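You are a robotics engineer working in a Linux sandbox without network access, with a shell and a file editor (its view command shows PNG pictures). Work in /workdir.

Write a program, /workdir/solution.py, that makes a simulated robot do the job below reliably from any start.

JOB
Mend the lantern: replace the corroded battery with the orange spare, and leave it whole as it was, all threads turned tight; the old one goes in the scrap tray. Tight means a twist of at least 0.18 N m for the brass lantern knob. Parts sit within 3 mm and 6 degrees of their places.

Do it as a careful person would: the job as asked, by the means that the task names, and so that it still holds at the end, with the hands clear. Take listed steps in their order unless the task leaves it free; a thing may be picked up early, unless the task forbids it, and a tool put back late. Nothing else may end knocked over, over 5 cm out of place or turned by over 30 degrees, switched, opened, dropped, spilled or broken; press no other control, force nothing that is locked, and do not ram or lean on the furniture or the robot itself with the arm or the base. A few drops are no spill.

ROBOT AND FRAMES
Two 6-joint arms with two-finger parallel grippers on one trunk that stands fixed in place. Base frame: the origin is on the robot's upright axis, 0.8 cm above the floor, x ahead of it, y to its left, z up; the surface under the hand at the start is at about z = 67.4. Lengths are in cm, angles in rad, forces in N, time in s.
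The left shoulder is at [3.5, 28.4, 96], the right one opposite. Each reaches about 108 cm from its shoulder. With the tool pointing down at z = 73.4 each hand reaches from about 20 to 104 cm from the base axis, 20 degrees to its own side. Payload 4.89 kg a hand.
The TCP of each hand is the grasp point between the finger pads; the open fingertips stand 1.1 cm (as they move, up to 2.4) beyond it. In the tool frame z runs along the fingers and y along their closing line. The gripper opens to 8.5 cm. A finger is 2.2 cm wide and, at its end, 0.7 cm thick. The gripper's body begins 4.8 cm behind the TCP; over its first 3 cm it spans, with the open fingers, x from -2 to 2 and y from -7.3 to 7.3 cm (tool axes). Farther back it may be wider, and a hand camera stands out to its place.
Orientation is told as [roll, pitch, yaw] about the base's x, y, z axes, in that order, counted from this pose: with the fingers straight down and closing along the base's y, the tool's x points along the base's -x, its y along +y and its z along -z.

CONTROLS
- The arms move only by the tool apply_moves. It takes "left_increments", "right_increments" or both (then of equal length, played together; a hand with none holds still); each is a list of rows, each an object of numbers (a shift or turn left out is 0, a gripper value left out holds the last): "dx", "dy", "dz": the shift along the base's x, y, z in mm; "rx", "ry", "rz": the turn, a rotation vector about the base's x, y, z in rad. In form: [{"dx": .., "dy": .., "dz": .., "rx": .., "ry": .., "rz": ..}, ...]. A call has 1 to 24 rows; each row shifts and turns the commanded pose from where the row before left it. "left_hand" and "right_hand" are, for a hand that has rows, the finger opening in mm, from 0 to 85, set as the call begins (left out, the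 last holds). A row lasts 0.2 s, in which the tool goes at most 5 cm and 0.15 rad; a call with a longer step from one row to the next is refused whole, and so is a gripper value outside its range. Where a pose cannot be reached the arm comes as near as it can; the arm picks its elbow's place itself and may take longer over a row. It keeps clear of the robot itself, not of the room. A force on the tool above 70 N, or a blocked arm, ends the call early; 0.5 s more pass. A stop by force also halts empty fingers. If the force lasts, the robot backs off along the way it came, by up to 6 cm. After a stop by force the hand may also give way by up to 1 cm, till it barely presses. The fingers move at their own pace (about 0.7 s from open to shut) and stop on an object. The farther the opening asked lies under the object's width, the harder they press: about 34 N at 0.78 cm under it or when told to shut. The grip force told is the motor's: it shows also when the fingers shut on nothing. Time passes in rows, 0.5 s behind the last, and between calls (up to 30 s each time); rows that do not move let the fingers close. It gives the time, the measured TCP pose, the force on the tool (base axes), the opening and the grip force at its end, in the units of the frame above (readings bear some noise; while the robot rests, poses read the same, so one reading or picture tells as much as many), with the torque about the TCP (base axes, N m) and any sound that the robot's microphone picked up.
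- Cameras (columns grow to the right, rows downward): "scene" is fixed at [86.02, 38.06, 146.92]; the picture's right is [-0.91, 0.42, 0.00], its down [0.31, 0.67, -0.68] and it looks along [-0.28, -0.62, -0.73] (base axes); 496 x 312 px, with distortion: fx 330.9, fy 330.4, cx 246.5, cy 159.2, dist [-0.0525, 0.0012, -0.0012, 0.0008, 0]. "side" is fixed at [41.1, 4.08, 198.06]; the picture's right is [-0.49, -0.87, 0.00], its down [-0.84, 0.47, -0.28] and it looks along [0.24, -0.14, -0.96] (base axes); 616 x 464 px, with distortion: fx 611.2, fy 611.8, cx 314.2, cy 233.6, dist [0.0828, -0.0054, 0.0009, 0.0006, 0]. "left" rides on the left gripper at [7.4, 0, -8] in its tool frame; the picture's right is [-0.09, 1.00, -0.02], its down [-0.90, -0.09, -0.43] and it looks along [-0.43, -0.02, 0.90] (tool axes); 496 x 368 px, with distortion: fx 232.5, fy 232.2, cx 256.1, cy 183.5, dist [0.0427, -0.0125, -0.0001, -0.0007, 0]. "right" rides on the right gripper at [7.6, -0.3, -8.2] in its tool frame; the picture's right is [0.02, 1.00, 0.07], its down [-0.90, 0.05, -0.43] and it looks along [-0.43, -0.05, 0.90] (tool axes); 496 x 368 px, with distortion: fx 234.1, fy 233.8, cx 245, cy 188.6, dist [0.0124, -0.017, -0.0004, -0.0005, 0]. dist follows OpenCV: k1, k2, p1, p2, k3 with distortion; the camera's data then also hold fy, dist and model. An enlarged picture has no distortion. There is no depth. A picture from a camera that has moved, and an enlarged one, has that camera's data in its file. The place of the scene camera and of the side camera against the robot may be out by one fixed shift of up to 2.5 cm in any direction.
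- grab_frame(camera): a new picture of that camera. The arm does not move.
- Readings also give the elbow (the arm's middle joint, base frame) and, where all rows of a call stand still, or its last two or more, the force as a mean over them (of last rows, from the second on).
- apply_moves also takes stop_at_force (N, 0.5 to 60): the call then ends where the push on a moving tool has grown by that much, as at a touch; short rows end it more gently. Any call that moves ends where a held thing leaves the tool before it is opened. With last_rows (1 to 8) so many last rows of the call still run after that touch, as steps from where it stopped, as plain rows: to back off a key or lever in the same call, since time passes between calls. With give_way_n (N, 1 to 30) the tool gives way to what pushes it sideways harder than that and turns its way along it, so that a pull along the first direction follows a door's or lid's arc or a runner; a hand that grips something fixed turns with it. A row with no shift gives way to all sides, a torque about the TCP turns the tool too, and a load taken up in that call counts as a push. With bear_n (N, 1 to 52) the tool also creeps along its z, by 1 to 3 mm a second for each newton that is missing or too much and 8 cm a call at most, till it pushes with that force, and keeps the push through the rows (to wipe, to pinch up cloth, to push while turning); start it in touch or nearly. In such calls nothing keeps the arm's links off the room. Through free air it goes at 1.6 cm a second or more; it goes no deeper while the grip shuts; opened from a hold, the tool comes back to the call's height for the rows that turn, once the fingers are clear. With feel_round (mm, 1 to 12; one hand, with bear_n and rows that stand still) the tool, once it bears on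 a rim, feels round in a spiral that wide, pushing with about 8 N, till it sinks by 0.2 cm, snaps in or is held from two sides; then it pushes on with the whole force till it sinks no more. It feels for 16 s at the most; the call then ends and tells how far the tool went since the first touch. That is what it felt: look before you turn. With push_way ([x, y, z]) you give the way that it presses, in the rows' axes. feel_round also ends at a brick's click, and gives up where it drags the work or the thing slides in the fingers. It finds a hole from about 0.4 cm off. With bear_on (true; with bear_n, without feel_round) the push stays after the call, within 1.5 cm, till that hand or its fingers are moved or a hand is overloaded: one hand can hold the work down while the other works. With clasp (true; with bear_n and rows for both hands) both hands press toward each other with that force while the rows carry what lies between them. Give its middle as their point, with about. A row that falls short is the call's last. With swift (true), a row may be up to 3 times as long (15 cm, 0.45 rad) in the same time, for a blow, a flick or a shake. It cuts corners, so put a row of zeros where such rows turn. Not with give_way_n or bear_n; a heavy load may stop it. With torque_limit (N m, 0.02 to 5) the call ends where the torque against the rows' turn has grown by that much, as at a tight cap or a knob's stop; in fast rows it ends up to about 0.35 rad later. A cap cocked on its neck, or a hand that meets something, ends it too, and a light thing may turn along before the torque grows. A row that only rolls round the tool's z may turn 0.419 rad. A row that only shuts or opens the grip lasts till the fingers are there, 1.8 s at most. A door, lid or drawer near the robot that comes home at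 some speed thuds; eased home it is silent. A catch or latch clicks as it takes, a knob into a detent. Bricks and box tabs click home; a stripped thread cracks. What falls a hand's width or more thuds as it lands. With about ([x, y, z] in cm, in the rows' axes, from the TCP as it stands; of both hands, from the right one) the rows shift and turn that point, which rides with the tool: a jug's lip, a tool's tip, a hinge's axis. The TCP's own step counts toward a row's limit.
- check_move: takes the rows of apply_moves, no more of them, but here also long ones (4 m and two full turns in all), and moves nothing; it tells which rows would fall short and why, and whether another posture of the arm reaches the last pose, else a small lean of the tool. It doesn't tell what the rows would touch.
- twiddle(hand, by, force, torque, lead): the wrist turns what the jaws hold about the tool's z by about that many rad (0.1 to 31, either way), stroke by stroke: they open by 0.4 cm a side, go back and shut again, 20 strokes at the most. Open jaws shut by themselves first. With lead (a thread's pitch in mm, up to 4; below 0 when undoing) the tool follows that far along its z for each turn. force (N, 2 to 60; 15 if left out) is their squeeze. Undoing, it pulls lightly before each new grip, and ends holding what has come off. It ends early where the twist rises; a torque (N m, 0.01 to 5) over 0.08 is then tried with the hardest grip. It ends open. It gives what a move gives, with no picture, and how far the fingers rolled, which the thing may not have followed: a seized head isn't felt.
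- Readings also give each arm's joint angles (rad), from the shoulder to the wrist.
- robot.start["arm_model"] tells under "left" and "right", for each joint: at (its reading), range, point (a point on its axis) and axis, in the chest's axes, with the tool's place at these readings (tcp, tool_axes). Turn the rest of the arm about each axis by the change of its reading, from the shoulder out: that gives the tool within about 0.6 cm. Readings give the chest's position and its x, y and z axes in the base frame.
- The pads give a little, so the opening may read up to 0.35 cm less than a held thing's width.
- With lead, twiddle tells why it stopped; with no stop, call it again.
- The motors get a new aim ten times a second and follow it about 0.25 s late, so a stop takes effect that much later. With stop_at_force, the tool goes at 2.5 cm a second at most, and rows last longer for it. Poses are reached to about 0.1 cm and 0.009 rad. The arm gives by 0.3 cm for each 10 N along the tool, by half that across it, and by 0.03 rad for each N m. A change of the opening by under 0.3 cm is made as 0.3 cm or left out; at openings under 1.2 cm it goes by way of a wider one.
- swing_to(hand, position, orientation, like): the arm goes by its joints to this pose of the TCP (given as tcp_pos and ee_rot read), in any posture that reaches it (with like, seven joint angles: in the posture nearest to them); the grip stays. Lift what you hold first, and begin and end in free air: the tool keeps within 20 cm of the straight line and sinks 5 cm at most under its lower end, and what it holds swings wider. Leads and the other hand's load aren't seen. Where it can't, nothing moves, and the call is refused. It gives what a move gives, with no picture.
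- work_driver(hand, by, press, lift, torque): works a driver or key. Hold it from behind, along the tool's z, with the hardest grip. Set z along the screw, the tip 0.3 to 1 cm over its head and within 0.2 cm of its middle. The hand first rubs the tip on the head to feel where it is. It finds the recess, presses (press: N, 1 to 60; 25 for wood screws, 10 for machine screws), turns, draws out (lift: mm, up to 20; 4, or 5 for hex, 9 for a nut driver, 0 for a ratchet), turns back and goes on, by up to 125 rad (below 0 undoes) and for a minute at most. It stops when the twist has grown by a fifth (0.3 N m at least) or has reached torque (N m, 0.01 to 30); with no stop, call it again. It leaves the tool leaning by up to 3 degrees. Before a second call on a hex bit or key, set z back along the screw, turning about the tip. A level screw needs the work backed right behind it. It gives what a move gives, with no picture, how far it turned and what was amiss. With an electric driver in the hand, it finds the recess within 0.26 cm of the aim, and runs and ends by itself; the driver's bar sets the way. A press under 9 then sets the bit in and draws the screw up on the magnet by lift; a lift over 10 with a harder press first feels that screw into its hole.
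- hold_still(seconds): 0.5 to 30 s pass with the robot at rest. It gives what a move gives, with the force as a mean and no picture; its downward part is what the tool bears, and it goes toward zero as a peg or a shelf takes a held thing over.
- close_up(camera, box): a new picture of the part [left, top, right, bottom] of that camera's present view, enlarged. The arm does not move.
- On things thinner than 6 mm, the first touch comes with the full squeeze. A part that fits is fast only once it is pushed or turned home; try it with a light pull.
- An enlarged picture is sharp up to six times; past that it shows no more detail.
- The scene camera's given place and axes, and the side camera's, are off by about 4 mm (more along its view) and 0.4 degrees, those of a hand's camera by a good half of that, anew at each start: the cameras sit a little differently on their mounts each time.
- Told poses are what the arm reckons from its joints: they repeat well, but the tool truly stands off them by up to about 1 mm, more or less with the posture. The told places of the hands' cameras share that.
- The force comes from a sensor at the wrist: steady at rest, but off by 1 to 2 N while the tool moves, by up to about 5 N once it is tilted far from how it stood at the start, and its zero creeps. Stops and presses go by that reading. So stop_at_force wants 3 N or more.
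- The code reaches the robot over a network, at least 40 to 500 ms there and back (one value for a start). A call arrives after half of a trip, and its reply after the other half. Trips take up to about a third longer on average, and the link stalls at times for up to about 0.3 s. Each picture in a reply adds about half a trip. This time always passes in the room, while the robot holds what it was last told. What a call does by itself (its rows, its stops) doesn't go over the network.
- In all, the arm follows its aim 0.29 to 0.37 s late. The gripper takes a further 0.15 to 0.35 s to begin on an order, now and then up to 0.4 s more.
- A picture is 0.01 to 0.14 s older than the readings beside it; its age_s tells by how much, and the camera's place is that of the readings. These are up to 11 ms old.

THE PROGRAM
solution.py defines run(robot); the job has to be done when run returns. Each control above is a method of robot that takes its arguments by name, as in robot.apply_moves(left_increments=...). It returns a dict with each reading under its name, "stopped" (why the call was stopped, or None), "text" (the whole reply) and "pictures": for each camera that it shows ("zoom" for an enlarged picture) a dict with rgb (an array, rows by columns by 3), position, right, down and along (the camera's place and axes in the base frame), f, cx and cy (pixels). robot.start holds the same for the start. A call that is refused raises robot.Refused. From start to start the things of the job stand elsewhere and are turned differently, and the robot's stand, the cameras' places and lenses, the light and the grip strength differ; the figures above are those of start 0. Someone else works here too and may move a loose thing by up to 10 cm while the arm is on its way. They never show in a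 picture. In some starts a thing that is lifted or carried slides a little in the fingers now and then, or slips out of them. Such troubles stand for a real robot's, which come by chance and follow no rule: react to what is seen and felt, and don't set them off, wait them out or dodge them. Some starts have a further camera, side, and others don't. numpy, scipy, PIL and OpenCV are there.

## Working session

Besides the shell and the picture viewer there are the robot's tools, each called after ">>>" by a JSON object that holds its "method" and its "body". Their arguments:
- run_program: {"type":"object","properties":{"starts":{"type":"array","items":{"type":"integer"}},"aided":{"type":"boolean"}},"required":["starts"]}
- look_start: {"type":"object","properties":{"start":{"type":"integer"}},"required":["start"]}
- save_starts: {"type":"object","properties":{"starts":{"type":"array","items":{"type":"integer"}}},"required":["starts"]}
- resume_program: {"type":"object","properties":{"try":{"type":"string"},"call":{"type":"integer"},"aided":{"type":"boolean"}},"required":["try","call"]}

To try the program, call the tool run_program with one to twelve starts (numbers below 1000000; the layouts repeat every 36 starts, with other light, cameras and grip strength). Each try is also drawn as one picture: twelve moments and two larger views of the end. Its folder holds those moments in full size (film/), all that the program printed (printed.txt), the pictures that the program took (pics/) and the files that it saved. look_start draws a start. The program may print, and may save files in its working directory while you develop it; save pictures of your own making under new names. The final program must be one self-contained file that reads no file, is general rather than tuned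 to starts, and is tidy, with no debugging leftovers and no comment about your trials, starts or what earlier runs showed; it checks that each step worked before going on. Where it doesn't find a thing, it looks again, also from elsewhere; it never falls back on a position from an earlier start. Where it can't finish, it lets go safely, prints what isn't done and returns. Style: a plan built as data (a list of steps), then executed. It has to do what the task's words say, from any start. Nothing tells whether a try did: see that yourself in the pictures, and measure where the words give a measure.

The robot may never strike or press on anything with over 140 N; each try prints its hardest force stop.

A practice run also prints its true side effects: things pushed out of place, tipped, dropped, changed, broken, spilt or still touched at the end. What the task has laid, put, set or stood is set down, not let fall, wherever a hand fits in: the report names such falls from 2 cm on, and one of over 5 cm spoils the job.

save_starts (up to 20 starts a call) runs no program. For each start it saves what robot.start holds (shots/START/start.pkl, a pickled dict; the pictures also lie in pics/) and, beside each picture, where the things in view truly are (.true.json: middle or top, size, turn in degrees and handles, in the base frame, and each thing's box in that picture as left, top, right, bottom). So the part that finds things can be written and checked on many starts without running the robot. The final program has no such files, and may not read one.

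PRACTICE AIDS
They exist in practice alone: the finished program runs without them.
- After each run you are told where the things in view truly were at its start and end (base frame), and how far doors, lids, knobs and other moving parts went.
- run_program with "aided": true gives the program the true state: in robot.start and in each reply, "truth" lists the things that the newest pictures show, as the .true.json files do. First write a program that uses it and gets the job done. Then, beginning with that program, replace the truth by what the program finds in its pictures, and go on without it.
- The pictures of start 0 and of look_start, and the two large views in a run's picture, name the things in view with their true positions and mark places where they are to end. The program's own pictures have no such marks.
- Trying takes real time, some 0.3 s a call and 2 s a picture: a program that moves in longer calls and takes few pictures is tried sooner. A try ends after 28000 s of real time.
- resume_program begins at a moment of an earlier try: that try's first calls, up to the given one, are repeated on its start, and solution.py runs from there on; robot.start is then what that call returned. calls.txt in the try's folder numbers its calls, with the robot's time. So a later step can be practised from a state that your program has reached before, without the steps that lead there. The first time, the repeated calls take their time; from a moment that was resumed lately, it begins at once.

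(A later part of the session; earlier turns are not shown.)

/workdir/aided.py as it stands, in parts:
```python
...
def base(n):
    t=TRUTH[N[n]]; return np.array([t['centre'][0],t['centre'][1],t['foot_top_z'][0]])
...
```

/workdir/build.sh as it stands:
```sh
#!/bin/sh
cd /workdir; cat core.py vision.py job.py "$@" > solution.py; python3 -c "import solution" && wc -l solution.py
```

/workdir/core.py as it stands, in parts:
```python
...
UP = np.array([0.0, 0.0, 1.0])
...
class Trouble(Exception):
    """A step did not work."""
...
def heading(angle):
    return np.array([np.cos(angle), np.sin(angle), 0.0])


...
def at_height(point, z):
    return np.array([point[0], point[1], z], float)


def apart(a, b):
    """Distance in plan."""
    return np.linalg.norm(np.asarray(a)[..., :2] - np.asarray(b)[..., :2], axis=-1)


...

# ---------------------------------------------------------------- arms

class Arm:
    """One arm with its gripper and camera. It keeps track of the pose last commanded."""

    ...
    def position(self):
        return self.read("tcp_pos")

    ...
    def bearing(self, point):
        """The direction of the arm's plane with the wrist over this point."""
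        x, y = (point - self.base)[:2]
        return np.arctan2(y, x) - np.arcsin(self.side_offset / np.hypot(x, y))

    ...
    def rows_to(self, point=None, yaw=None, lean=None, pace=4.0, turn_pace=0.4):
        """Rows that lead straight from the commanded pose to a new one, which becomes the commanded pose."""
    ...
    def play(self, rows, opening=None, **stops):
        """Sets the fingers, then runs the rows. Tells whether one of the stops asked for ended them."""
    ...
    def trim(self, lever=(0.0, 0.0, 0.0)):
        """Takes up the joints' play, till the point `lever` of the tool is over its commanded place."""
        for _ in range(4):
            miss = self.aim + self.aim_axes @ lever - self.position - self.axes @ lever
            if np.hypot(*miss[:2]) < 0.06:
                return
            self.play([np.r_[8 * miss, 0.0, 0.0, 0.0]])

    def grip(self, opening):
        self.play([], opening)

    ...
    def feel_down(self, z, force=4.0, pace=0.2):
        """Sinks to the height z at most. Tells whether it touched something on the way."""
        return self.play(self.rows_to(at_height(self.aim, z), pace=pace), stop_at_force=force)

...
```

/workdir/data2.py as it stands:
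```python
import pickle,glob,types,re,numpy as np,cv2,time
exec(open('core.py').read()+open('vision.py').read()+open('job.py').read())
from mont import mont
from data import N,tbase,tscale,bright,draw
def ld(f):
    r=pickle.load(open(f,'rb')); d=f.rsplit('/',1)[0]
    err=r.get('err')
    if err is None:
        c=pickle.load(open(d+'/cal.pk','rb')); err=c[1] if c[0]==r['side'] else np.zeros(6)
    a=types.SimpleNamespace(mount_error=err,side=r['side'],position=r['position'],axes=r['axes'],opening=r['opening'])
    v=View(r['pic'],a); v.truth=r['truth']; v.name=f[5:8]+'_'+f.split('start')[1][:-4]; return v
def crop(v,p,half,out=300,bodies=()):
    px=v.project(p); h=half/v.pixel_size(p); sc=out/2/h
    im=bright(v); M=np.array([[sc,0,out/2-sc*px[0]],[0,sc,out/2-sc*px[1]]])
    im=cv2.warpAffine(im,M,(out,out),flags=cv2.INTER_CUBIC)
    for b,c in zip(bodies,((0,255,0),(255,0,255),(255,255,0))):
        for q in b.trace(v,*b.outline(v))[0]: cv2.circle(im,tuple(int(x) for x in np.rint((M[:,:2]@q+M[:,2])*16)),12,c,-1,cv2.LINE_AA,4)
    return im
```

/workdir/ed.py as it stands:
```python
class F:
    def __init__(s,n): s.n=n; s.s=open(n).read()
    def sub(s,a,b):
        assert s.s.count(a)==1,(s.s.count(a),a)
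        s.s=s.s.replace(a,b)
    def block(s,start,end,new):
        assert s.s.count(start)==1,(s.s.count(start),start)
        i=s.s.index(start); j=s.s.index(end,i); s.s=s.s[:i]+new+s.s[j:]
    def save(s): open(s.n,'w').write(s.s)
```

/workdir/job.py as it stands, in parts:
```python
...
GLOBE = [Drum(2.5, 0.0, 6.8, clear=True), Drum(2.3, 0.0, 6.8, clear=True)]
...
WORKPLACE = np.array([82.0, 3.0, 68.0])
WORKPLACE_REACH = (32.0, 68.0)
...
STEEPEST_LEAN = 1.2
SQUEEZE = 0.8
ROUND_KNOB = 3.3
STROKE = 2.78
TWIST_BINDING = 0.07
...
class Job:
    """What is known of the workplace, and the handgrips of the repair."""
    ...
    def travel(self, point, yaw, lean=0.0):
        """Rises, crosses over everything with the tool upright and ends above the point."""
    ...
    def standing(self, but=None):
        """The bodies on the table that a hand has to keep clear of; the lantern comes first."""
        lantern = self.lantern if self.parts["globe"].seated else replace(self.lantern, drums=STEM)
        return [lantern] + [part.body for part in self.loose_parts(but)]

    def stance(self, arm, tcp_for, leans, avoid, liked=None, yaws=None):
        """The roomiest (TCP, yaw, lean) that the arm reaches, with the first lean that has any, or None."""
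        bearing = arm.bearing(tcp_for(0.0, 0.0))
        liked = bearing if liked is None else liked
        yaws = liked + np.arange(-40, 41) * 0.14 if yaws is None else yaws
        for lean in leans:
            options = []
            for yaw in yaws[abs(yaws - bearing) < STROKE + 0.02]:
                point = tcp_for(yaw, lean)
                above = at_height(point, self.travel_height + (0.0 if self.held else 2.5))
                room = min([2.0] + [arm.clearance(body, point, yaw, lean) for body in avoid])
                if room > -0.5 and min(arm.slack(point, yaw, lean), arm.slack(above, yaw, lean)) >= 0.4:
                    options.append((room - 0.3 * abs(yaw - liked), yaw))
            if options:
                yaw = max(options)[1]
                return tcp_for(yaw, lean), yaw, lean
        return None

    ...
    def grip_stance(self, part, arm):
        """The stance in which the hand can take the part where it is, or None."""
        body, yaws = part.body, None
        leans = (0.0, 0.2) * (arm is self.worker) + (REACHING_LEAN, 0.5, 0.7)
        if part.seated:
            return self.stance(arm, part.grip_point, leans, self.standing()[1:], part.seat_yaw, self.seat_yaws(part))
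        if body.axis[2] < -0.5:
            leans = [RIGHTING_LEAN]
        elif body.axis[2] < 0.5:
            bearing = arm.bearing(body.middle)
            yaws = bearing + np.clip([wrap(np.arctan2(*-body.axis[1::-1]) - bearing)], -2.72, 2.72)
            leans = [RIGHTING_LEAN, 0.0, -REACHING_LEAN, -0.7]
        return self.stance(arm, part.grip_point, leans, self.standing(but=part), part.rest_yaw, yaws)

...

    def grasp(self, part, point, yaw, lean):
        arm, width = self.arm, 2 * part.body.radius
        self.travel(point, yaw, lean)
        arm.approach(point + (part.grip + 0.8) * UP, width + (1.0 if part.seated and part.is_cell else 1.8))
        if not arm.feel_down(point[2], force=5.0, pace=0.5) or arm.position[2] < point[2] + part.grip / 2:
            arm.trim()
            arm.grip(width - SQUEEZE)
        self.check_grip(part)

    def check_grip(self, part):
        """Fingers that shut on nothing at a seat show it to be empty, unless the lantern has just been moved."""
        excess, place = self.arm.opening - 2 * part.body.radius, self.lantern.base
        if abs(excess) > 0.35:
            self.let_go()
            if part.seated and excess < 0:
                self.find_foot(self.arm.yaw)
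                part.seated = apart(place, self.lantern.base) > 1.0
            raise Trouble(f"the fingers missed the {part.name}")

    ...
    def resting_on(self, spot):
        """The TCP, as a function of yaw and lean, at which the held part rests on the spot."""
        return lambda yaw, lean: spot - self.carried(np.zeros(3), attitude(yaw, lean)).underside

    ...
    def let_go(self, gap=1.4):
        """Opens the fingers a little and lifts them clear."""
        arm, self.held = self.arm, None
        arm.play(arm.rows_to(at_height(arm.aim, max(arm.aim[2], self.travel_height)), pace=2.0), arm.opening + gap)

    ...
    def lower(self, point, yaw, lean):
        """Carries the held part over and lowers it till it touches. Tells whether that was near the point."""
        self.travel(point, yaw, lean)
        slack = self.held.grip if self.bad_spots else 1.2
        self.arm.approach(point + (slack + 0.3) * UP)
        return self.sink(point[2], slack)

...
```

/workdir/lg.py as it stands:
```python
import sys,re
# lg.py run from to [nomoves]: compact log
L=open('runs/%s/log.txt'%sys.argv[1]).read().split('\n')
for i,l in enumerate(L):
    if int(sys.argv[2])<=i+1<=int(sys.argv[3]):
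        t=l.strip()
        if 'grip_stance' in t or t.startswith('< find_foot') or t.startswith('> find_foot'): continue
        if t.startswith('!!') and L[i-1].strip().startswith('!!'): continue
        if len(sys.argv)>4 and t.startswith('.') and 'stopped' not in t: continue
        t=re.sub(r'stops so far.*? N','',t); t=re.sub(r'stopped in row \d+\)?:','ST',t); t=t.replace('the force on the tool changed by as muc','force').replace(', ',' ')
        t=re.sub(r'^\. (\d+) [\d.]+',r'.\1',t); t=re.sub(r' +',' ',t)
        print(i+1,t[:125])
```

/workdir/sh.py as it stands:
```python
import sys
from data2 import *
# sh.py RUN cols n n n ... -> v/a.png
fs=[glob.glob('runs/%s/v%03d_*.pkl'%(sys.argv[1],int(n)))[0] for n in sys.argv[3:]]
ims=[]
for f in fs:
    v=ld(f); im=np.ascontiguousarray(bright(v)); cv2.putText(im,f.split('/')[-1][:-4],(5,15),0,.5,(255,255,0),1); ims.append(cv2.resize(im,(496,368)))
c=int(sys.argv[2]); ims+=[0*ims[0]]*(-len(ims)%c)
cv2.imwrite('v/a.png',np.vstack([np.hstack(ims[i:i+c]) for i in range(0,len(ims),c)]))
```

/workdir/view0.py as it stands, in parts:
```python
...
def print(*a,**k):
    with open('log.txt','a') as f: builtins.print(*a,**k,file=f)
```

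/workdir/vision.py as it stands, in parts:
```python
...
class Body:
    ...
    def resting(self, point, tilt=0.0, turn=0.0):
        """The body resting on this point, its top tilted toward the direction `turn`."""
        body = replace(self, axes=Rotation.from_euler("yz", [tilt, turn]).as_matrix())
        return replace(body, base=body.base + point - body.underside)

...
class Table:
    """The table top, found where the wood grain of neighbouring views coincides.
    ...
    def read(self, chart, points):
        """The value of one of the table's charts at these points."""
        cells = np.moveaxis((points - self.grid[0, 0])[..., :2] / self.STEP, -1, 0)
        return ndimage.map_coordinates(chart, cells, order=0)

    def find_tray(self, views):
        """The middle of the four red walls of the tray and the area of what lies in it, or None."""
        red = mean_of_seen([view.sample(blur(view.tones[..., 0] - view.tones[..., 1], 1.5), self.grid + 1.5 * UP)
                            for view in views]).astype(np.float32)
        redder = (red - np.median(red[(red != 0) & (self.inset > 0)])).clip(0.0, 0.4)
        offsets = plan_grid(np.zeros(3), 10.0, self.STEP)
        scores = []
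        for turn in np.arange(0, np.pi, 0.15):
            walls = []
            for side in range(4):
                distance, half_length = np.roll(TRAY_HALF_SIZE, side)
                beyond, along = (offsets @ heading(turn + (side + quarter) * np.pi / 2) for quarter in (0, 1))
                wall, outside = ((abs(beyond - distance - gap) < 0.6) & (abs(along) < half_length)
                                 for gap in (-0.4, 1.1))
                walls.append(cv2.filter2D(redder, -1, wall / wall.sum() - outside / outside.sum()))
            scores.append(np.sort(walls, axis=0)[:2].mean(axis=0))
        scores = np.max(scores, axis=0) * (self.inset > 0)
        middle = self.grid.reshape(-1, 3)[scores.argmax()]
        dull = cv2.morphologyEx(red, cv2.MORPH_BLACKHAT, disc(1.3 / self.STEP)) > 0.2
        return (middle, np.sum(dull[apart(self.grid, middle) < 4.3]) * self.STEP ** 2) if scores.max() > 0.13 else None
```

```bash
cd /workdir && python3 lg.py 028_start199 194 212; python3 lg.py 028_start199 264 322; diff <(python3 lg.py 027_start199 1 205) <(python3 lg.py 028_start199 1 205) | head -20
```

```text
194 > grasp old battery [90.17 18.52 70.94] -2.35 0.00
195 .122 l [90.14 18.58 77.74] [0.0 -2.358] F [0.0 0.2 0.8] T -0.01 w 8.51
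196 .123 l [90.14 18.57 74.0] [0.0 -2.358] F [0.2 0.1 0.6] T -0.02 w 2.27
197 .124 l [90.15 18.5 70.94] [0.0 -2.358] F [-0.7 0.0 1.1] T 0.01 w 2.27
198 .125 l [90.15 18.5 70.94] [0.0 -2.358] F [-0.4 0.0 0.8] T 0.01 w 1.25
199 > note_held old battery B[90.17 18.52 66.23]
200 HOLD B[ 0.03 -0. 4.71][ 0. 0. -1.] -0.0
201 < tray_stance = ([85.83 -4.82 67.83],-3.11,-0.85)
202 > sight_tray
203 .126 l [85.15 -3.69 82.9] [-0.002 -0.334] F [0.0 0.0 0.4] T 0.01 w 1.25
204 .127 l [85.16 -3.67 82.9] [0.004 1.187] F [0.3 0.0 0.2] T -0.01 w 1.25
205 < find_tray (v28) = ([88. -4.25 63.9 ],0.19)
206 < sight_tray = False
207 < tray_stance = ([86.63 -2.89 67.83],2.36,-0.85)
208 < tray_stance = ([86.63 -2.89 67.83],2.36,-0.85)
209 > lower [86.63 -2.89 67.83] 2.36 -0.85
210 .129 l [86.62 -2.92 80.18] [0.854 2.349] F [2.1 -0.5 -0.7] T -0.19 w 1.25
211 .130 l [86.66 -2.92 69.38] [0.85 2.349] F [2.1 -1.1 -0.9] T -0.14 w 1.25
212 > sink 67.83 1.20
264 > refit globe
265 > take globe
270 > confirm globe (B[88.22 28.7 63.91]) 0.00
271 .154 l [88.15 28.76 77.77] [-0.002 -1.402] F [0.3 0.0 0.6] T -0.01 w 8.51
272 .156 l [88.17 28.76 77.8] [-0.004 0.003] F [0.3 0.2 0.4] T -0.01 w 8.51
273 likely (0.30,B[88.17 28.7 63.91])
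274 < confirm = True
275 FOUND [88.17 28.7 66.94] [ 0. -0. 1.] true [88.2 28.6 66.9] 0
277 > grasp globe [88.17 28.7 69.82] 0.00 0.00
278 .158 l [88.17 28.76 77.79] [-0.004 -0.002] F [0.1 0.4 0.2] T 0.0 w 8.51
279 .159 l [88.16 28.78 73.09] [-0.004 -0.002] F [0.7 -0.1 1.0] T 0.0 w 6.85
280 .160 l [88.13 28.75 69.77] [-0.004 -0.002] F [0.0 0.0 0.9] T -0.01 w 6.85
281 .161 l [88.13 28.63 69.8] [-0.004 -0.002] F [0.2 -0.2 1.3] T -0.01 w 6.85
282 .162 l [88.14 28.76 69.81] [-0.004 -0.002] F [0.3 0.2 0.8] T -0.01 w 6.85
283 .163 l [88.24 28.74 69.89] [-0.004 -0.002] F [0.4 -0.1 0.5] T -0.01 w 6.85
284 .164 l [88.13 28.65 69.8] [-0.004 -0.002] F [0.8 0.1 0.9] T 0.0 w 6.85
285 .165 l [88.12 28.65 69.8] [-0.004 -0.002] F [0.1 0.5 0.8] T 0.0 w 4.24
286 .166 l [88.13 28.64 77.78] [-0.004 -0.002] F [0.4 0.1 0.0] T -0.03 w 5.63
287 !! grasp the fingers missed the globe
290 > recover
291 .167 l [88.13 28.64 77.76] [-0.004 -0.002] F [0.2 0.0 0.5] T -0.01 w 5.63
292 .168 l [88.13 28.64 77.76] [-0.004 -0.002] F [0.6 -0.1 0.1] T -0.02 w 7.04
293 > refit globe
294 > take globe
299 > confirm globe (B[88.17 28.7 63.91]) 0.00
300 .169 l [88.12 28.64 77.76] [-0.004 -1.408] F [-0.1 0.0 0.7] T -0.02 w 8.51
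301 .171 l [88.14 28.64 77.79] [-0.005 0.002] F [0.3 0.3 0.6] T -0.03 w 8.51
302 likely (0.03,B[86.96 28.36 63.91])
303 < confirm = False
304 > search globe
305 .173 l [88.12 28.63 85.89] [0.0 -0.002] F [0.0 0.1 0.9] T -0.02 w 8.51
306 likely (0.44,B[81.12 31.85 63.91])
307 likely (0.16,B[92.37 23.75 63.91])
308 likely (0.20,B[91.41 18.5 66.43][-0.13 0.99 0. ])
309 likely (0.18,B[86.29 17.72 66.43][0.52 0.85 0. ])
310 > confirm globe (B[81.12 31.85 63.91],B[81.12 31.85 64.98])
311 .175 l [81.09 31.79 77.73] [0.0 -1.363] F [0.1 0.3 0.2] T -0.02 w 8.51
312 .177 l [81.09 31.81 77.74] [-0.004 1.443] F [0.3 0.3 0.5] T -0.01 w 8.51
313 likely (0.31,B[81.12 31.85 63.91])
314 < confirm = True
315 FOUND [81.11 31.85 66.94] [0. 0. 1.] true [81.1 31.7 66.9] 0
317 > grasp globe [81.11 31.85 69.82] 0.00 0.00
318 .179 l [81.07 31.81 77.73] [-0.002 -0.003] F [0.5 0.3 0.6] T 0.0 w 8.51
319 .180 l [81.12 31.83 73.04] [-0.002 -0.002] F [0.1 0.4 0.9] T 0.0 w 6.85
320 .181 l [81.09 31.83 69.8] [-0.002 -0.002] F [0.2 0.2 1.0] T 0.0 w 6.85
321 .182 l [81.09 31.82 69.81] [-0.002 -0.002] F [-0.3 0.2 1.2] T 0.0 w 5.09
322 > note_held globe B[81.11 31.85 63.91]
2,11c2,11
< 2 .1 l [61.98 62.02 110.03] [-0.246 -0.004] F [0.4 0.1 -0.4] T -0.02 w 8.51
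< 3 .2 r [61.99 -2.03 110.05] [-0.248 -0.002] F [0.5 0.3 -0.7] T -0.01 w 8.51
< 4 .4 r [61.95 -19.94 110.03] [-0.248 0.0] F [0.1 0.6 -0.3] T -0.02 w 8.51
< 5 .6 r [61.98 -37.99 109.97] [-0.248 0.0] F [0.0 1.3 -0.5] T -0.08 w 8.51
< 6 .8 r [61.94 -55.92 110.03] [-0.25 0.0] F [0.1 0.8 -0.3] T -0.03 w 8.51
< 7 .10 l [61.98 62.02 110.0] [-0.246 -0.004] F [0.8 0.6 -0.2] T -0.03 w 8.51
< 8 .12 l [61.96 43.97 110.03] [-0.248 -0.002] F [1.0 0.5 -0.1] T -0.03 w 8.51
< 9 .14 l [62.02 26.02 109.94] [-0.248 -0.002] F [0.7 1.1 -0.7] T -0.03 w 8.51
< 10 .16 l [62.02 8.11 110.04] [-0.25 -0.002] F [0.9 0.1 -0.2] T -0.02 w 8.51
< 11 likely (0.47,B[89. 17.25 63.9 ])
---
> 2 .1 l [61.95 62.05 110.06] [-0.25 -0.002] F [0.7 0.2 -0.3] T -0.02 w 8.51
> 3 .2 r [61.96 -1.98 110.02] [-0.248 -0.003] F [0.3 0.7 -0.8] T -0.01 w 8.51
> 4 .4 r [61.91 -19.99 110.08] [-0.25 0.0] F [0.1 1.1 -0.4] T -0.03 w 8.51
> 5 .6 r [61.92 -38.04 109.97] [-0.248 0.0] F [0.2 0.8 -0.6] T -0.03 w 8.51
> 6 .8 r [61.93 -56.11 110.01] [-0.248 0.0] F [0.0 0.9 -0.5] T -0.06 w 8.51
> 7 .10 l [62.01 62.03 110.01] [-0.251 -0.002] F [1.2 0.0 -0.3] T -0.01 w 8.51
> 8 .12 l [62.01 44.0 110.0] [-0.252 0.0] F [1.0 0.5 -0.2] T -0.01 w 8.51
> 9 .14 l [61.99 26.01 109.98] [-0.25 0.0] F [0.4 0.8 -0.5] T -0.01 w 8.51
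```

```bash
cd /workdir && cat > inj2.py <<'E'


# ---- practice only: lays a cell against another loose part to exercise the recovery
_seen=set(); _nh=Job.note_held
def _note(self,part,body):
    _nh(self,part,body)
    if not part.is_cell or part.name in _seen or self.arm is not self.worker: return
    _seen.add(part.name)
    rng=np.random.default_rng(int(1000*sum(self.arm.robot.start['left_tcp_pos']))+len(_seen))
    for _ in range(60):
        other=[self.parts[n].body for n in ('hood','globe','knob')][rng.integers(3)]
        yaw=self.arm.bearing(other.middle)+rng.uniform(-2.7,2.7)
        spot=at_height(other.middle,self.lantern.base[2])+(other.radius+1.9)*rng.choice([-1,1])*heading(yaw+np.pi/2)
        if other.drums==GLOBE: spot=at_height(other.middle,self.lantern.base[2])+(other.radius+1.3)*heading(yaw+np.pi)
        if self.table.read(self.table.inset,spot[None])[0]<5: continue
        st=self.stance(self.arm,self.resting_on(spot),[self.upright_lean-0.85],[b for b in self.standing() if b is not other or b.drums==GLOBE],yaw,np.array([yaw]))
        if st: break
    else: return
    self.lower(*st); self.let_go(gap=0.6); part.body=self.hold.resting(spot)
    raise Trouble('LAID '+part.name+' by r=%.1f'%other.radius)
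Job.note_held=_note
E
./build.sh dev.py inj2.py
```

```text
1537 solution.py
```

>>> {"method": "run_program", "body": {"starts": [235,217,220,222,226,230], "aided": true}}

```text
start 235: the program ran to its end; ended at 988 s after 410 calls; force stops 0; side effects: none; picture: runs/029_start235/film.png
truly, at the start (base frame, cm): cast lantern foot middle [89.3, 17.5, 68.8], turned -135.0 degrees; clear lantern globe middle [89.3, 17.5, 68.1], turned -135.0 degrees; solar lantern hood middle [89.3, 17.5, 71.6], turned -135.0 degrees; orange spare middle [78.9, 40.8, 67.1], turned -105.0 degrees; brass lantern knob middle [89.3, 17.5, 73.5], turned 26.0 degrees; corroded battery middle [90.1, 18.4, 68.4], turned -135.0 degrees; scrap top [87.8, -4.6, 64.2], turned -97.0 degrees; spare cell holder middle [78.7, 42.5, 65.0], turned -82.0 degrees; scrap tray middle [87.8, -4.6, 64.9], turned -97.0 degrees
truly, at the end (base frame, cm): cast lantern foot middle [89.4, 17.5, 68.8], turned -135.0 degrees; clear lantern globe middle [89.4, 17.5, 68.1], turned -134.0 degrees; solar lantern hood middle [89.5, 17.5, 71.6], turned -117.0 degrees; orange spare middle [90.3, 18.3, 68.4], turned 26.0 degrees; brass lantern knob middle [89.4, 17.5, 73.4], turned -44.0 degrees; corroded battery middle [87.9, -3.4, 64.9], turned -4.0 degrees; scrap top [87.8, -4.6, 64.2], turned -97.0 degrees; spare cell holder middle [78.7, 42.5, 65.0], turned -82.0 degrees
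truly, parts that move: tachometer button slides from 0 (shut) to 2 (open) mm: -0 at the start, -0 to -0 on the way, -0 at the end; copper pickup ring turns from -20 (shut) to 20 (open) degrees: -0.6 at the start, -0.6 to -0.6 on the way, -0.6 at the end; pickup leads turns from -4 (shut) to 30 (open) degrees: -0.1 at the start, -0.1 to -0.1 on the way, -0.1 at the end; tester jaw slides from 8 (shut) to 0 (open) mm: 0 at the start, 0 to 0 on the way, 0 at the end; light meter power button slides from 0 (shut) to 2 (open) mm: -0 at the start, -0 to -0 on the way, -0 at the end
Trouble: LAID old battery by r=2.6
Trouble: LAID spare by r=2.6
The knob is tightened to 0.38 N m.
The lantern is mended.

start 217: the program ran to its end; ended at 997 s after 381 calls; force stops 0; side effects: none; picture: runs/029_start217/film.png
truly, at the start (base frame, cm): cast lantern foot middle [78.2, -23.3, 73.6], turned -148.0 degrees; clear lantern globe middle [78.2, -23.3, 72.9], turned -148.0 degrees; solar lantern hood middle [78.2, -23.3, 76.7], turned -148.0 degrees; orange spare middle [80.6, 2.9, 71.8], turned -107.0 degrees; brass lantern knob middle [78.2, -23.3, 78.7], turned -100.0 degrees; corroded battery middle [79.2, -22.6, 73.2], turned -148.0 degrees; scrap top [74.8, -46.3, 68.6], turned -104.0 degrees; scrap tray middle [74.8, -46.3, 69.3], turned -104.0 degrees; spare cell holder middle [79.3, 5.4, 69.5], turned -92.0 degrees
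truly, at the end (base frame, cm): cast lantern foot middle [78.4, -23.4, 73.6], turned -148.0 degrees; clear lantern globe middle [78.4, -23.5, 72.9], turned -147.0 degrees; solar lantern hood middle [78.3, -23.4, 76.7], turned -147.0 degrees; orange spare middle [79.5, -22.7, 73.2], turned -37.0 degrees; brass lantern knob middle [78.4, -23.4, 78.6], turned 110.0 degrees; corroded battery middle [75.0, -46.1, 69.3], turned -128.0 degrees; scrap top [74.8, -46.3, 68.6], turned -104.0 degrees; scrap tray middle [74.8, -46.3, 69.3], turned -104.0 degrees
truly, parts that move: copper pickup ring turns from -20 (shut) to 20 (open) degrees: 0.5 at the start, 0.5 to 0.5 on the way, 0.5 at the end; tester jaw slides from 9 (shut) to 0 (open) mm: 0 at the start, 0 to 0 on the way, 0 at the end; light meter power button slides from 0 (shut) to 2 (open) mm: -0 at the start, -0 to -0 on the way, -0 at the end
Trouble: LAID old battery by r=1.1
Trouble: LAID spare by r=1.1
The knob is tightened to 0.34 N m.
The lantern is mended.

start 220: the program ran to its end; ended at 940 s after 376 calls; force stops 0; side effects: none; picture: runs/029_start220/film.png
truly, at the start (base frame, cm): cast lantern foot middle [92.3, 20.8, 69.0], turned -15.0 degrees; clear lantern globe middle [92.3, 20.8, 68.3], turned -15.0 degrees; solar lantern hood middle [92.3, 20.8, 71.8], turned -15.0 degrees; orange spare middle [90.0, 37.9, 67.2], turned 27.0 degrees; brass lantern knob middle [92.3, 20.8, 73.8], turned 91.0 degrees; corroded battery middle [91.1, 21.2, 68.6], turned -15.0 degrees; scrap top [95.0, 2.0, 64.3], turned -77.0 degrees; scrap tray middle [95.0, 2.0, 65.0], turned -77.0 degrees
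truly, at the end (base frame, cm): cast lantern foot middle [92.5, 20.9, 69.0], turned -15.0 degrees; clear lantern globe middle [92.5, 21.0, 68.3], turned -16.0 degrees; solar lantern hood middle [92.5, 21.0, 71.8], turned -5.0 degrees; orange spare middle [91.3, 21.3, 68.6], turned -126.0 degrees; brass lantern knob middle [92.5, 20.9, 73.7], turned 131.0 degrees; corroded battery middle [95.9, 2.4, 64.9], turned -133.0 degrees; scrap top [95.0, 2.0, 64.3], turned -77.0 degrees
truly, parts that move: tachometer button slides from 0 (shut) to 2 (open) mm: -0 at the start, -0 to -0 on the way, -0 at the end; light meter power button slides from 0 (shut) to 2 (open) mm: -0 at the start, -0 to -0 on the way, -0 at the end; tester jaw slides from 9 (shut) to 0 (open) mm: 0 at the start, 0 to 0 on the way, 0 at the end; flashlight button slides from 0 (shut) to 2 (open) mm: -0 at the start, -0 to -0 on the way, -0 at the end
Trouble: LAID old battery by r=2.7
Trouble: LAID spare by r=2.7
The knob is tightened to 0.34 N m.
The lantern is mended.

start 222: the program ran to its end; ended at 1007 s after 423 calls; force stops 0; side effects: none; picture: runs/029_start222/film.png
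truly, at the start (base frame, cm): cast lantern foot middle [81.0, 6.0, 71.1], turned -133.0 degrees; clear lantern globe middle [81.0, 6.0, 70.4], turned -133.0 degrees; solar lantern hood middle [81.0, 6.0, 73.9], turned -133.0 degrees; orange spare middle [78.5, 19.0, 69.4], turned 32.0 degrees; brass lantern knob middle [81.0, 6.0, 75.9], turned 64.0 degrees; corroded battery middle [81.8, 6.9, 70.7], turned -133.0 degrees; scrap top [79.7, -23.8, 66.5], turned -99.0 degrees; scrap tray middle [79.7, -23.8, 67.2], turned -99.0 degrees; spare cell holder middle [80.1, 19.3, 67.3], turned -106.0 degrees
truly, at the end (base frame, cm): cast lantern foot middle [81.1, 6.0, 71.1], turned -137.0 degrees; clear lantern globe middle [81.2, 6.0, 70.4], turned -136.0 degrees; solar lantern hood middle [81.2, 6.0, 73.9], turned -62.0 degrees; orange spare middle [82.1, 6.8, 70.7], turned 145.0 degrees; brass lantern knob middle [81.1, 6.0, 75.7], turned -76.0 degrees; corroded battery middle [79.7, -23.9, 67.1], turned 9.0 degrees; scrap top [79.7, -23.8, 66.5], turned -99.0 degrees
truly, parts that move: light meter power button slides from 0 (shut) to 2 (open) mm: -0 at the start, -0 to -0 on the way, -0 at the end; copper pickup ring turns from -20 (shut) to 20 (open) degrees: -1.1 at the start, -1.1 to -1.1 on the way, -1.1 at the end; tachometer button slides from 0 (shut) to 2 (open) mm: -0 at the start, -0 to -0 on the way, -0 at the end; tester jaw slides from 8 (shut) to 0 (open) mm: 0 at the start, 0 to 0 on the way, 0 at the end
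Trouble: the left hand met something on its way
Trouble: LAID spare by r=1.1
Trouble: the fingers missed the hood
The knob is tightened to 0.36 N m.
The lantern is mended.

start 226: the program ran to its end; ended at 908 s after 369 calls; force stops 0; side effects: none; picture: runs/029_start226/film.png
truly, at the start (base frame, cm): cast lantern foot middle [81.1, 29.9, 72.6], turned -135.0 degrees; clear lantern globe middle [81.1, 29.9, 71.9], turned -135.0 degrees; solar lantern hood middle [81.1, 29.9, 75.4], turned -135.0 degrees; orange spare middle [80.5, 42.8, 70.8], turned -113.0 degrees; brass lantern knob middle [81.1, 29.9, 77.4], turned -19.0 degrees; corroded battery middle [81.9, 30.7, 72.2], turned -135.0 degrees; scrap top [88.3, 4.9, 67.9], turned -114.0 degrees; spare cell holder middle [79.5, 44.1, 68.7], turned -111.0 degrees; light meter power button middle [88.8, 56.4, 69.6], slid to -0.0 (shut 0.0, open 0.2)
truly, at the end (base frame, cm): cast lantern foot middle [81.3, 29.9, 72.6], turned -135.0 degrees; clear lantern globe middle [81.4, 29.9, 71.9], turned -136.0 degrees; solar lantern hood middle [81.4, 29.9, 75.4], turned -117.0 degrees; orange spare middle [82.2, 30.8, 72.2], turned -167.0 degrees; brass lantern knob middle [81.3, 29.9, 77.3], turned -21.0 degrees; corroded battery middle [87.9, 4.3, 68.5], turned 22.0 degrees; scrap top [88.4, 4.9, 67.9], turned -114.0 degrees; spare cell holder middle [79.5, 44.1, 68.7], turned -111.0 degrees
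truly, parts that move: light meter power button slides from 0 (shut) to 2 (open) mm: -0 at the start, -0 to -0 on the way, -0 at the end; copper pickup ring turns from -20 (shut) to 20 (open) degrees: -2.6 at the start, -2.6 to -2.6 on the way, -2.6 at the end; tachometer button slides from 0 (shut) to 2 (open) mm: -0 at the start, -0 to -0 on the way, -0 at the end; tester jaw slides from 8 (shut) to 0 (open) mm: 0 at the start, 0 to 0 on the way, 0 at the end
Trouble: LAID old battery by r=1.0
Trouble: LAID spare by r=2.5
The knob is tightened to 0.34 N m.
The lantern is mended.

start 230: the program ran to its end; ended at 837 s after 328 calls; force stops 0; side effects: none; picture: runs/029_start230/film.png
truly, at the start (base frame, cm): cast lantern foot middle [92.4, -17.9, 75.0], turned -86.0 degrees; clear lantern globe middle [92.4, -17.9, 74.2], turned -86.0 degrees; solar lantern hood middle [92.4, -17.9, 78.0], turned -86.0 degrees; orange spare middle [97.7, 11.0, 73.1], turned -43.0 degrees; brass lantern knob middle [92.4, -17.9, 79.9], turned -86.0 degrees; corroded battery middle [92.3, -16.6, 74.5], turned -86.0 degrees; scrap top [86.7, -35.3, 70.0], turned -95.0 degrees; scrap tray middle [86.7, -35.3, 70.8], turned -95.0 degrees; spare cell holder middle [98.7, 11.3, 70.9], turned -85.0 degrees
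truly, at the end (base frame, cm): cast lantern foot middle [90.4, -18.2, 75.0], turned -85.0 degrees; clear lantern globe middle [90.4, -18.2, 74.3], turned -85.0 degrees; solar lantern hood middle [90.4, -18.2, 78.0], turned -53.0 degrees; orange spare middle [90.2, -16.9, 74.5], turned -159.0 degrees; brass lantern knob middle [85.9, -26.6, 70.6], turned 160.0 degrees; corroded battery middle [86.5, -36.6, 70.7], turned 67.0 degrees; scrap top [86.8, -35.4, 70.0], turned -95.0 degrees
truly, parts that move: tachometer button slides from 0 (shut) to 2 (open) mm: -0 at the start, -0 to -0 on the way, -0 at the end; light meter power button slides from 0 (shut) to 2 (open) mm: -0 at the start, -0 to -0 on the way, -0 at the end; tester jaw slides from 9 (shut) to 0 (open) mm: 0 at the start, 0 to 0 on the way, 0 at the end
Trouble: LAID old battery by r=2.7
Trouble: the right hand met something on its way
Trouble: the fingers missed the knob
Trouble: the fingers missed the knob
Trouble: the fingers missed the knob
Trouble: the fingers missed the knob
Not done: set the knob on the rod; screw the knob tight; stand the lantern where it was; look the work over; take the hands away.
```

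```bash
cd /workdir && grep -c "> put_aside" runs/029_*/log.txt; grep -n "!! \|> put_aside\|> scrap\|> refit" runs/029_start230/log.txt | cut -c1-110; grep -n "!! " runs/029_start222/log.txt | cut -c1-110
```

```text
runs/029_start217/log.txt:5
runs/029_start220/log.txt:5
runs/029_start222/log.txt:4
runs/029_start226/log.txt:5
runs/029_start230/log.txt:4
runs/029_start235/log.txt:5
120:> put_aside knob
131:> put_aside hood
156:> put_aside globe
179:> scrap old battery
209:  !! take LAID old battery by r=2.7
210: !! scrap LAID old battery by r=2.7
214:> scrap old battery
250:  > put_aside hood
376:> refit spare
401:   !! lower the right hand met something on its way
402:  !! take the right hand met something on its way
403: !! refit the right hand met something on its way
416:> refit spare
458:> refit globe
498:> refit hood
537:> refit knob
557:   !! grasp the fingers missed the knob
558:  !! take the fingers missed the knob
559: !! refit the fingers missed the knob
563:> refit knob
596:   !! grasp the fingers missed the knob
597:  !! take the fingers missed the knob
598: !! refit the fingers missed the knob
602:> refit knob
621:   !! grasp the fingers missed the knob
622:  !! take the fingers missed the knob
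623: !! refit the fingers missed the knob
627:> refit knob
646:   !! grasp the fingers missed the knob
647:  !! take the fingers missed the knob
648: !! refit the fingers missed the knob
178:   !! lower the left hand met something on its way
179:  !! take the left hand met something on its way
180: !! scrap the left hand met something on its way
269:  !! take LAID spare by r=1.1
270: !! refit LAID spare by r=1.1
476:   !! grasp the fingers missed the hood
477:  !! take the fingers missed the hood
478: !! refit the fingers missed the hood
```

```bash
cd /workdir && python3 lg.py 029_start230 537 650
```

```text
537 > refit knob
538 > take knob
544 > confirm knob (B[ 81.44 -23.76 69.68]) 0.06
545 .280 r [81.36 -23.8 84.34] [0.0 1.466] F [0.9 -0.4 1.0] T -0.02 w 8.48
546 .282 r [81.36 -23.79 84.34] [-0.002 0.059] F [0.3 -0.1 2.0] T 0.0 w 8.48
547 likely (0.52,B[ 81.51 -23.76 69.68])
548 < confirm = True
549 FOUND [ 81.52 -23.76 70.53] [0. 0. 1.] true [81.5 -23.8 70.6] 0
551 > grasp knob [ 81.52 -23.76 72.6 ] 0.06 0.00
552 .284 r [81.46 -23.74 84.35] [-0.002 0.063] F [0.1 -0.5 1.6] T 0.0 w 8.48
553 .285 r [81.5 -23.73 74.57] [-0.002 0.063] F [0.2 -0.1 1.5] T -0.02 w 4.04
554 .286 r [81.52 -23.74 72.55] [-0.002 0.063] F [0.8 0.2 1.6] T 0.0 w 4.04
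555 .287 r [81.51 -23.74 72.54] [-0.002 0.063] F [0.8 0.5 1.6] T 0.01 w 1.44
556 .288 r [81.48 -23.74 84.37] [-0.002 0.063] F [0.3 -0.1 0.9] T -0.02 w 2.84
557 !! grasp the fingers missed the knob
560 > recover
561 .289 r [81.49 -23.73 84.35] [-0.002 0.063] F [0.3 0.1 0.8] T -0.02 w 2.84
562 .290 r [81.49 -23.73 84.35] [-0.002 0.063] F [0.5 0.0 1.0] T -0.02 w 4.24
563 > refit knob
564 > take knob
570 > confirm knob (B[ 81.52 -23.76 69.68]) 0.06
571 .291 r [81.5 -23.77 84.33] [-0.002 -1.339] F [0.5 -0.3 1.1] T -0.02 w 8.52
572 .293 r [81.49 -23.74 84.34] [-0.002 0.065] F [-0.1 -0.2 1.0] T -0.01 w 8.52
573 likely (0.09,B[ 82.23 -22.95 69.68])
574 < confirm = False
575 > search knob
576 .295 r [81.47 -23.73 91.96] [-0.002 0.061] F [0.6 -0.4 1.0] T -0.02 w 8.52
577 likely (0.38,B[ 85.87 -26.61 69.68])
578 likely (0.21,B[ 89.77 -14.76 69.68])
579 likely (0.37,B[ 76.34 -23.02 70.81][ 0.99 -0.16 0. ])
580 likely (0.36,B[ 75.74 -27.07 70.81][ 0.99 -0.16 0. ])
581 > confirm knob (B[ 85.87 -26.61 69.68],B[ 85.87 -26.61 71.38][ 0. 0. -1.],B[ 85.87 -26.61 70.84],B[ 85.87 -26.61 72.53][ 0. 0
582 .297 r [85.9 -26.59 84.36] [-0.002 -1.382] F [0.5 -0.2 0.6] T -0.04 w 8.52
583 .299 r [85.9 -26.6 84.35] [0.0 1.426] F [-0.1 0.7 1.2] T 0.0 w 8.52
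584 likely (0.52,B[ 85.98 -26.58 69.68])
585 likely (0.36,B[ 85.98 -26.34 71.38][ 0. 0. -1.])
586 likely (0.27,B[ 85.94 -26.58 70.84])
587 likely (0.21,B[ 85.94 -26.61 72.53][ 0. 0. -1.])
588 < confirm = True
589 FOUND [ 85.95 -26.58 70.53] [0. 0. 1.] true [85.9 -26.6 70.6] 0
591 > grasp knob [ 85.95 -26.58 72.6 ] 0.48 0.00
592 .301 r [85.97 -26.56 84.35] [-0.002 0.482] F [0.3 -0.1 1.2] T -0.02 w 8.52
593 .302 r [85.98 -26.57 74.6] [-0.002 0.482] F [0.3 -0.4 1.3] T -0.01 w 4.04
594 .303 r [85.95 -26.56 74.07] [-0.002 0.482] F [-0.7 -0.1 3.9] T -0.02 w 4.04 ST force
595 .304 r [85.95 -26.59 84.34] [-0.002 0.482] F [-0.7 -0.3 1.2] T -0.02 w 5.44
596 !! grasp the fingers missed the knob
599 > recover
600 .305 r [85.95 -26.59 84.33] [-0.002 0.482] F [-0.7 -0.5 1.3] T -0.02 w 5.44
601 .306 r [85.95 -26.59 84.33] [-0.002 0.482] F [-0.8 -0.5 1.5] T -0.02 w 6.84
602 > refit knob
603 > take knob
609 > confirm knob (B[ 85.95 -26.58 69.68]) 0.48
610 .307 r [85.95 -26.59 84.32] [-0.004 -0.923] F [-0.1 -0.2 1.2] T -0.04 w 8.52
611 .309 r [85.96 -26.6 84.32] [-0.002 0.485] F [0.1 -0.2 1.3] T 0.0 w 8.52
612 likely (0.52,B[ 85.95 -26.55 69.68])
613 < confirm = True
614 FOUND [ 85.95 -26.54 70.53] [0. 0. 1.] true [85.9 -26.6 70.6] 0
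616 > grasp knob [ 85.95 -26.54 72.6 ] 0.48 0.00
617 .311 r [85.95 -26.59 84.32] [-0.002 0.483] F [0.5 -0.3 0.9] T -0.01 w 8.52
618 .312 r [85.96 -26.54 74.59] [-0.003 0.483] F [0.4 -0.8 0.8] T 0.01 w 4.04
619 .313 r [85.96 -26.54 74.07] [-0.002 0.483] F [-0.3 0.5 2.4] T 0.0 w 4.04 ST force
620 .314 r [85.97 -26.54 84.32] [-0.002 0.483] F [-0.6 -0.8 0.9] T -0.02 w 5.44
621 !! grasp the fingers missed the knob
624 > recover
625 .315 r [85.95 -26.54 84.34] [-0.002 0.483] F [-0.4 -0.6 1.1] T -0.03 w 5.44
626 .316 r [85.95 -26.53 84.35] [-0.002 0.483] F [-0.2 -0.5 1.1] T -0.02 w 6.84
627 > refit knob
628 > take knob
634 > confirm knob (B[ 85.95 -26.54 69.68]) 0.48
635 .317 r [85.95 -26.54 84.34] [-0.003 -0.922] F [-0.2 0.1 1.2] T -0.02 w 8.52
636 .319 r [85.96 -26.54 84.34] [-0.003 0.483] F [0.1 -0.2 1.2] T -0.03 w 8.52
637 likely (0.51,B[ 85.95 -26.58 69.68])
638 < confirm = True
639 FOUND [ 85.96 -26.58 70.53] [0. 0. 1.] true [85.9 -26.6 70.6] 0
641 > grasp knob [ 85.96 -26.58 72.6 ] 0.48 0.00
642 .321 r [85.95 -26.54 84.34] [-0.003 0.482] F [0.2 -0.3 0.9] T -0.03 w 8.52
643 .322 r [85.98 -26.55 74.51] [-0.003 0.482] F [0.1 -0.3 1.4] T -0.01 w 4.08
644 .323 r [85.97 -26.54 74.08] [-0.002 0.482] F [0.2 -0.1 2.9] T -0.01 w 4.08 ST force
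645 .324 r [85.95 -26.53 84.39] [-0.003 0.482] F [0.4 0.0 1.5] T -0.04 w 5.48
646 !! grasp the fingers missed the knob
649 > recover
650 .325 r [85.95 -26.53 84.36] [-0.003 0.482] F [0.1 0.2 1.8] T -0.02 w 5.48
```

```bash
cd /workdir && n=$(ls runs/029_start230/v*.pkl | wc -l); python3 sh.py 029_start230 3 $((n-7)) $((n-2)) $((n-1)); grep -n "grip_stance" runs/029_start230/log.txt | tail -3; grep LANTERN runs/029_start230/log.txt
```

```text
632:  < grip_stance knob right = ([ 85.95 -26.54  72.6 ],0.48,0.00)
633:  < grip_stance knob right = ([ 85.95 -26.54  72.6 ],0.48,0.00)
640:  < grip_stance knob right = ([ 85.96 -26.58  72.6 ],0.48,0.00)
LANTERN B[ 92.46 -17.88  69.86] [1.043 1.043 0.962] [-0.002 -0.195 -0.038  0.003  0.004  0.005] table 70.00
LANTERN B[ 90.4  -18.18  69.68] [1.043 1.043 0.962] [ 0.002 -0.258  0.129  0.003  0.004  0.005] table 70.00
```

View /workdir/v/a.png

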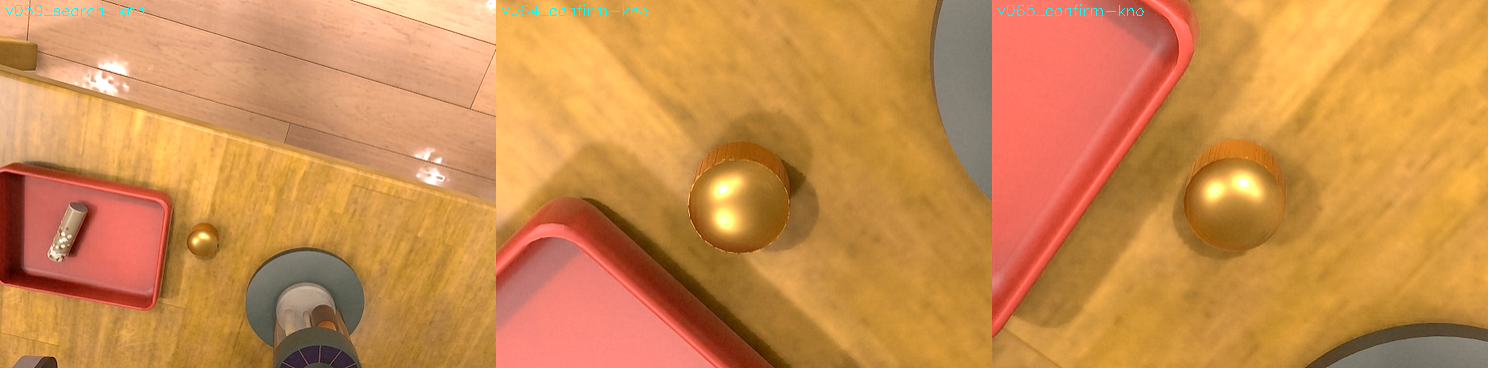

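```bash
cd /workdir && python3 - <<'E'
from ed import F
c=F('core.py')
c.sub('''

# ---------------------------------------------------------------- arms
''','''

def fingertips(middle, yaw, opening):
    """The places of the two fingertips, open to either side of this point."""
    return middle + np.outer([-1, 1], (opening / 2 + 0.35) * heading(yaw + np.pi / 2))


# ---------------------------------------------------------------- arms
''')
c.save()
v=F('vision.py')
v.sub('''    def find_tray(self, views):''','''    def note_clutter(self, points):
        """Notes that something has been felt at these points."""
        for point in points:
            self.room = np.minimum(self.room, (apart(self.grid, point) - 0.8).clip(0))

    def find_tray(self, views):''')
v.save()
j=F('job.py')
j.sub('''    def stance(self, arm, tcp_for, leans, avoid, liked=None, yaws=None):
        """The roomiest (TCP, yaw, lean) that the arm reaches, with the first lean that has any, or None."""
''','''    def stance(self, arm, tcp_for, leans, avoid, liked=None, yaws=None, merit=lambda yaw: 0.0):
        """The roomiest (TCP, yaw, lean) that the arm reaches, with the first lean that has any, or None."""
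''')
j.sub('''options.append((room - 0.3 * abs(yaw - liked), yaw))''','''options.append((room + merit(yaw) - 0.3 * abs(yaw - liked), yaw))''')
j.sub('''        """The stance in which the hand can take the part where it is, or None."""
        body, yaws = part.body, None
''','''        """The stance in which the hand can take the part where it is, or None."""
        def bareness(yaw):
            tips = fingertips(body.middle, yaw, 2 * body.radius + FINGER_PLAY)
            return 1.5 * min(1.6, *self.table.read(self.table.room, tips))

        body, yaws = part.body, None
''')
j.sub('''self.standing(but=part), part.rest_yaw, yaws)''','''self.standing(but=part), part.rest_yaw, yaws, bareness)''')
j.sub('''SQUEEZE = 0.8
''','''SQUEEZE = 0.8
FINGER_PLAY = 1.8
''')
j.block('    def grasp(self, part, point, yaw, lean):','    def check_grip','''    def grasp(self, part, point, yaw, lean):
        arm, width = self.arm, 2 * part.body.radius
        opening = width + (1.0 if part.seated and part.is_cell else FINGER_PLAY)
        self.travel(point, yaw, lean)
        met = (arm.play(arm.rows_to(point + (part.grip + 0.8) * UP, pace=0.5), opening, stop_at_force=8.0)
               or arm.feel_down(point[2], force=5.0, pace=0.5))
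        if met and arm.position[2] > point[2] + part.grip / 2:
            self.table.note_clutter(fingertips(part.body.middle, yaw, opening))
            raise Trouble(f"the fingers met something on their way to the {part.name}")
        arm.trim()
        arm.grip(width - SQUEEZE)
        self.check_grip(part)

''')
j.save()
E
cat > t_room.py <<'E'
from data2 import *
import sys
ims=[]
for d in sorted(glob.glob('runs/027_*'))[:9]+['runs/029_start230']:
    vs=[ld(f) for f in sorted(glob.glob(d+'/v*_survey.pkl'))][-8:]
    A={}
    for v in vs: v.arm=A.setdefault(v.arm.side,v.arm)
    T=Table(vs,WORKPLACE,WORKPLACE_REACH)
    c=np.array(vs[-1].truth['orange spare']['centre'])
    print(d,[float(min(1.6,*T.read(T.room,fingertips(c,y,3.06))).__round__(1)) for y in np.arange(0,3.1,.3)])
    if '230' in d:
        c=np.array([85.95,-26.55,70]); print([float(round(min(1.6,*T.read(T.room,fingertips(c,y,4.04))),1)) for y in np.arange(0,3.1,.3)])
    ims.append((np.clip(T.room/1.6,0,1)*200*(T.inset>0)+50*(T.inset>0)).astype(np.uint8)[60:230])
cv2.imwrite('v/a.png',np.vstack([np.hstack(ims[i:i+2]) for i in range(0,10,2)]))
E
python3 t_room.py
```

```text
runs/027_start144 [0.2, 0.2, 0.5, 0.2, 0.0, 0.2, 0.0, 0.0, 0.2, 0.4, 0.0]
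runs/027_start180 [0.0, 0.2, 0.4, 0.2, 0.0, 0.0, 0.0, 0.0, 0.0, 0.2, 0.0]
runs/027_start182 [0.0, 0.4, 0.6, 0.0, 0.2, 0.0, 0.0, 0.2, 0.0, 0.0, 0.0]
runs/027_start183 [0.8, 0.2, 0.0, 0.0, 0.0, 0.4, 0.7, 0.5, 0.4, 0.5, 0.9]
runs/027_start186 [0.0, 0.0, 0.2, 0.4, 0.0, 0.0, 0.0, 0.0, 0.0, 0.0, 0.2]
runs/027_start187 [0.4, 0.2, 0.0, 0.0, 0.0, 0.0, 0.0, 0.0, 0.0, 0.0, 0.2]
runs/027_start191 [0.7, 0.0, 0.0, 0.0, 0.2, 0.6, 0.5, 0.2, 0.0, 0.0, 0.4]
runs/027_start192 [0.5, 0.2, 0.0, 0.0, 0.0, 0.2, 0.4, 0.5, 0.2, 0.0, 0.2]
runs/027_start195 [0.2, 0.0, 0.2, 0.2, 0.2, 0.0, 0.0, 0.0, 0.0, 0.7, 0.5]
runs/029_start230 [0.8, 0.2, 0.0, 0.2, 0.5, 0.5, 0.5, 0.4, 0.2, 0.0, 0.5]
[0.5, 0.2, 0.0, 0.2, 0.8, 1.5, 1.4, 0.7, 0.2, 0.2, 0.2]
```

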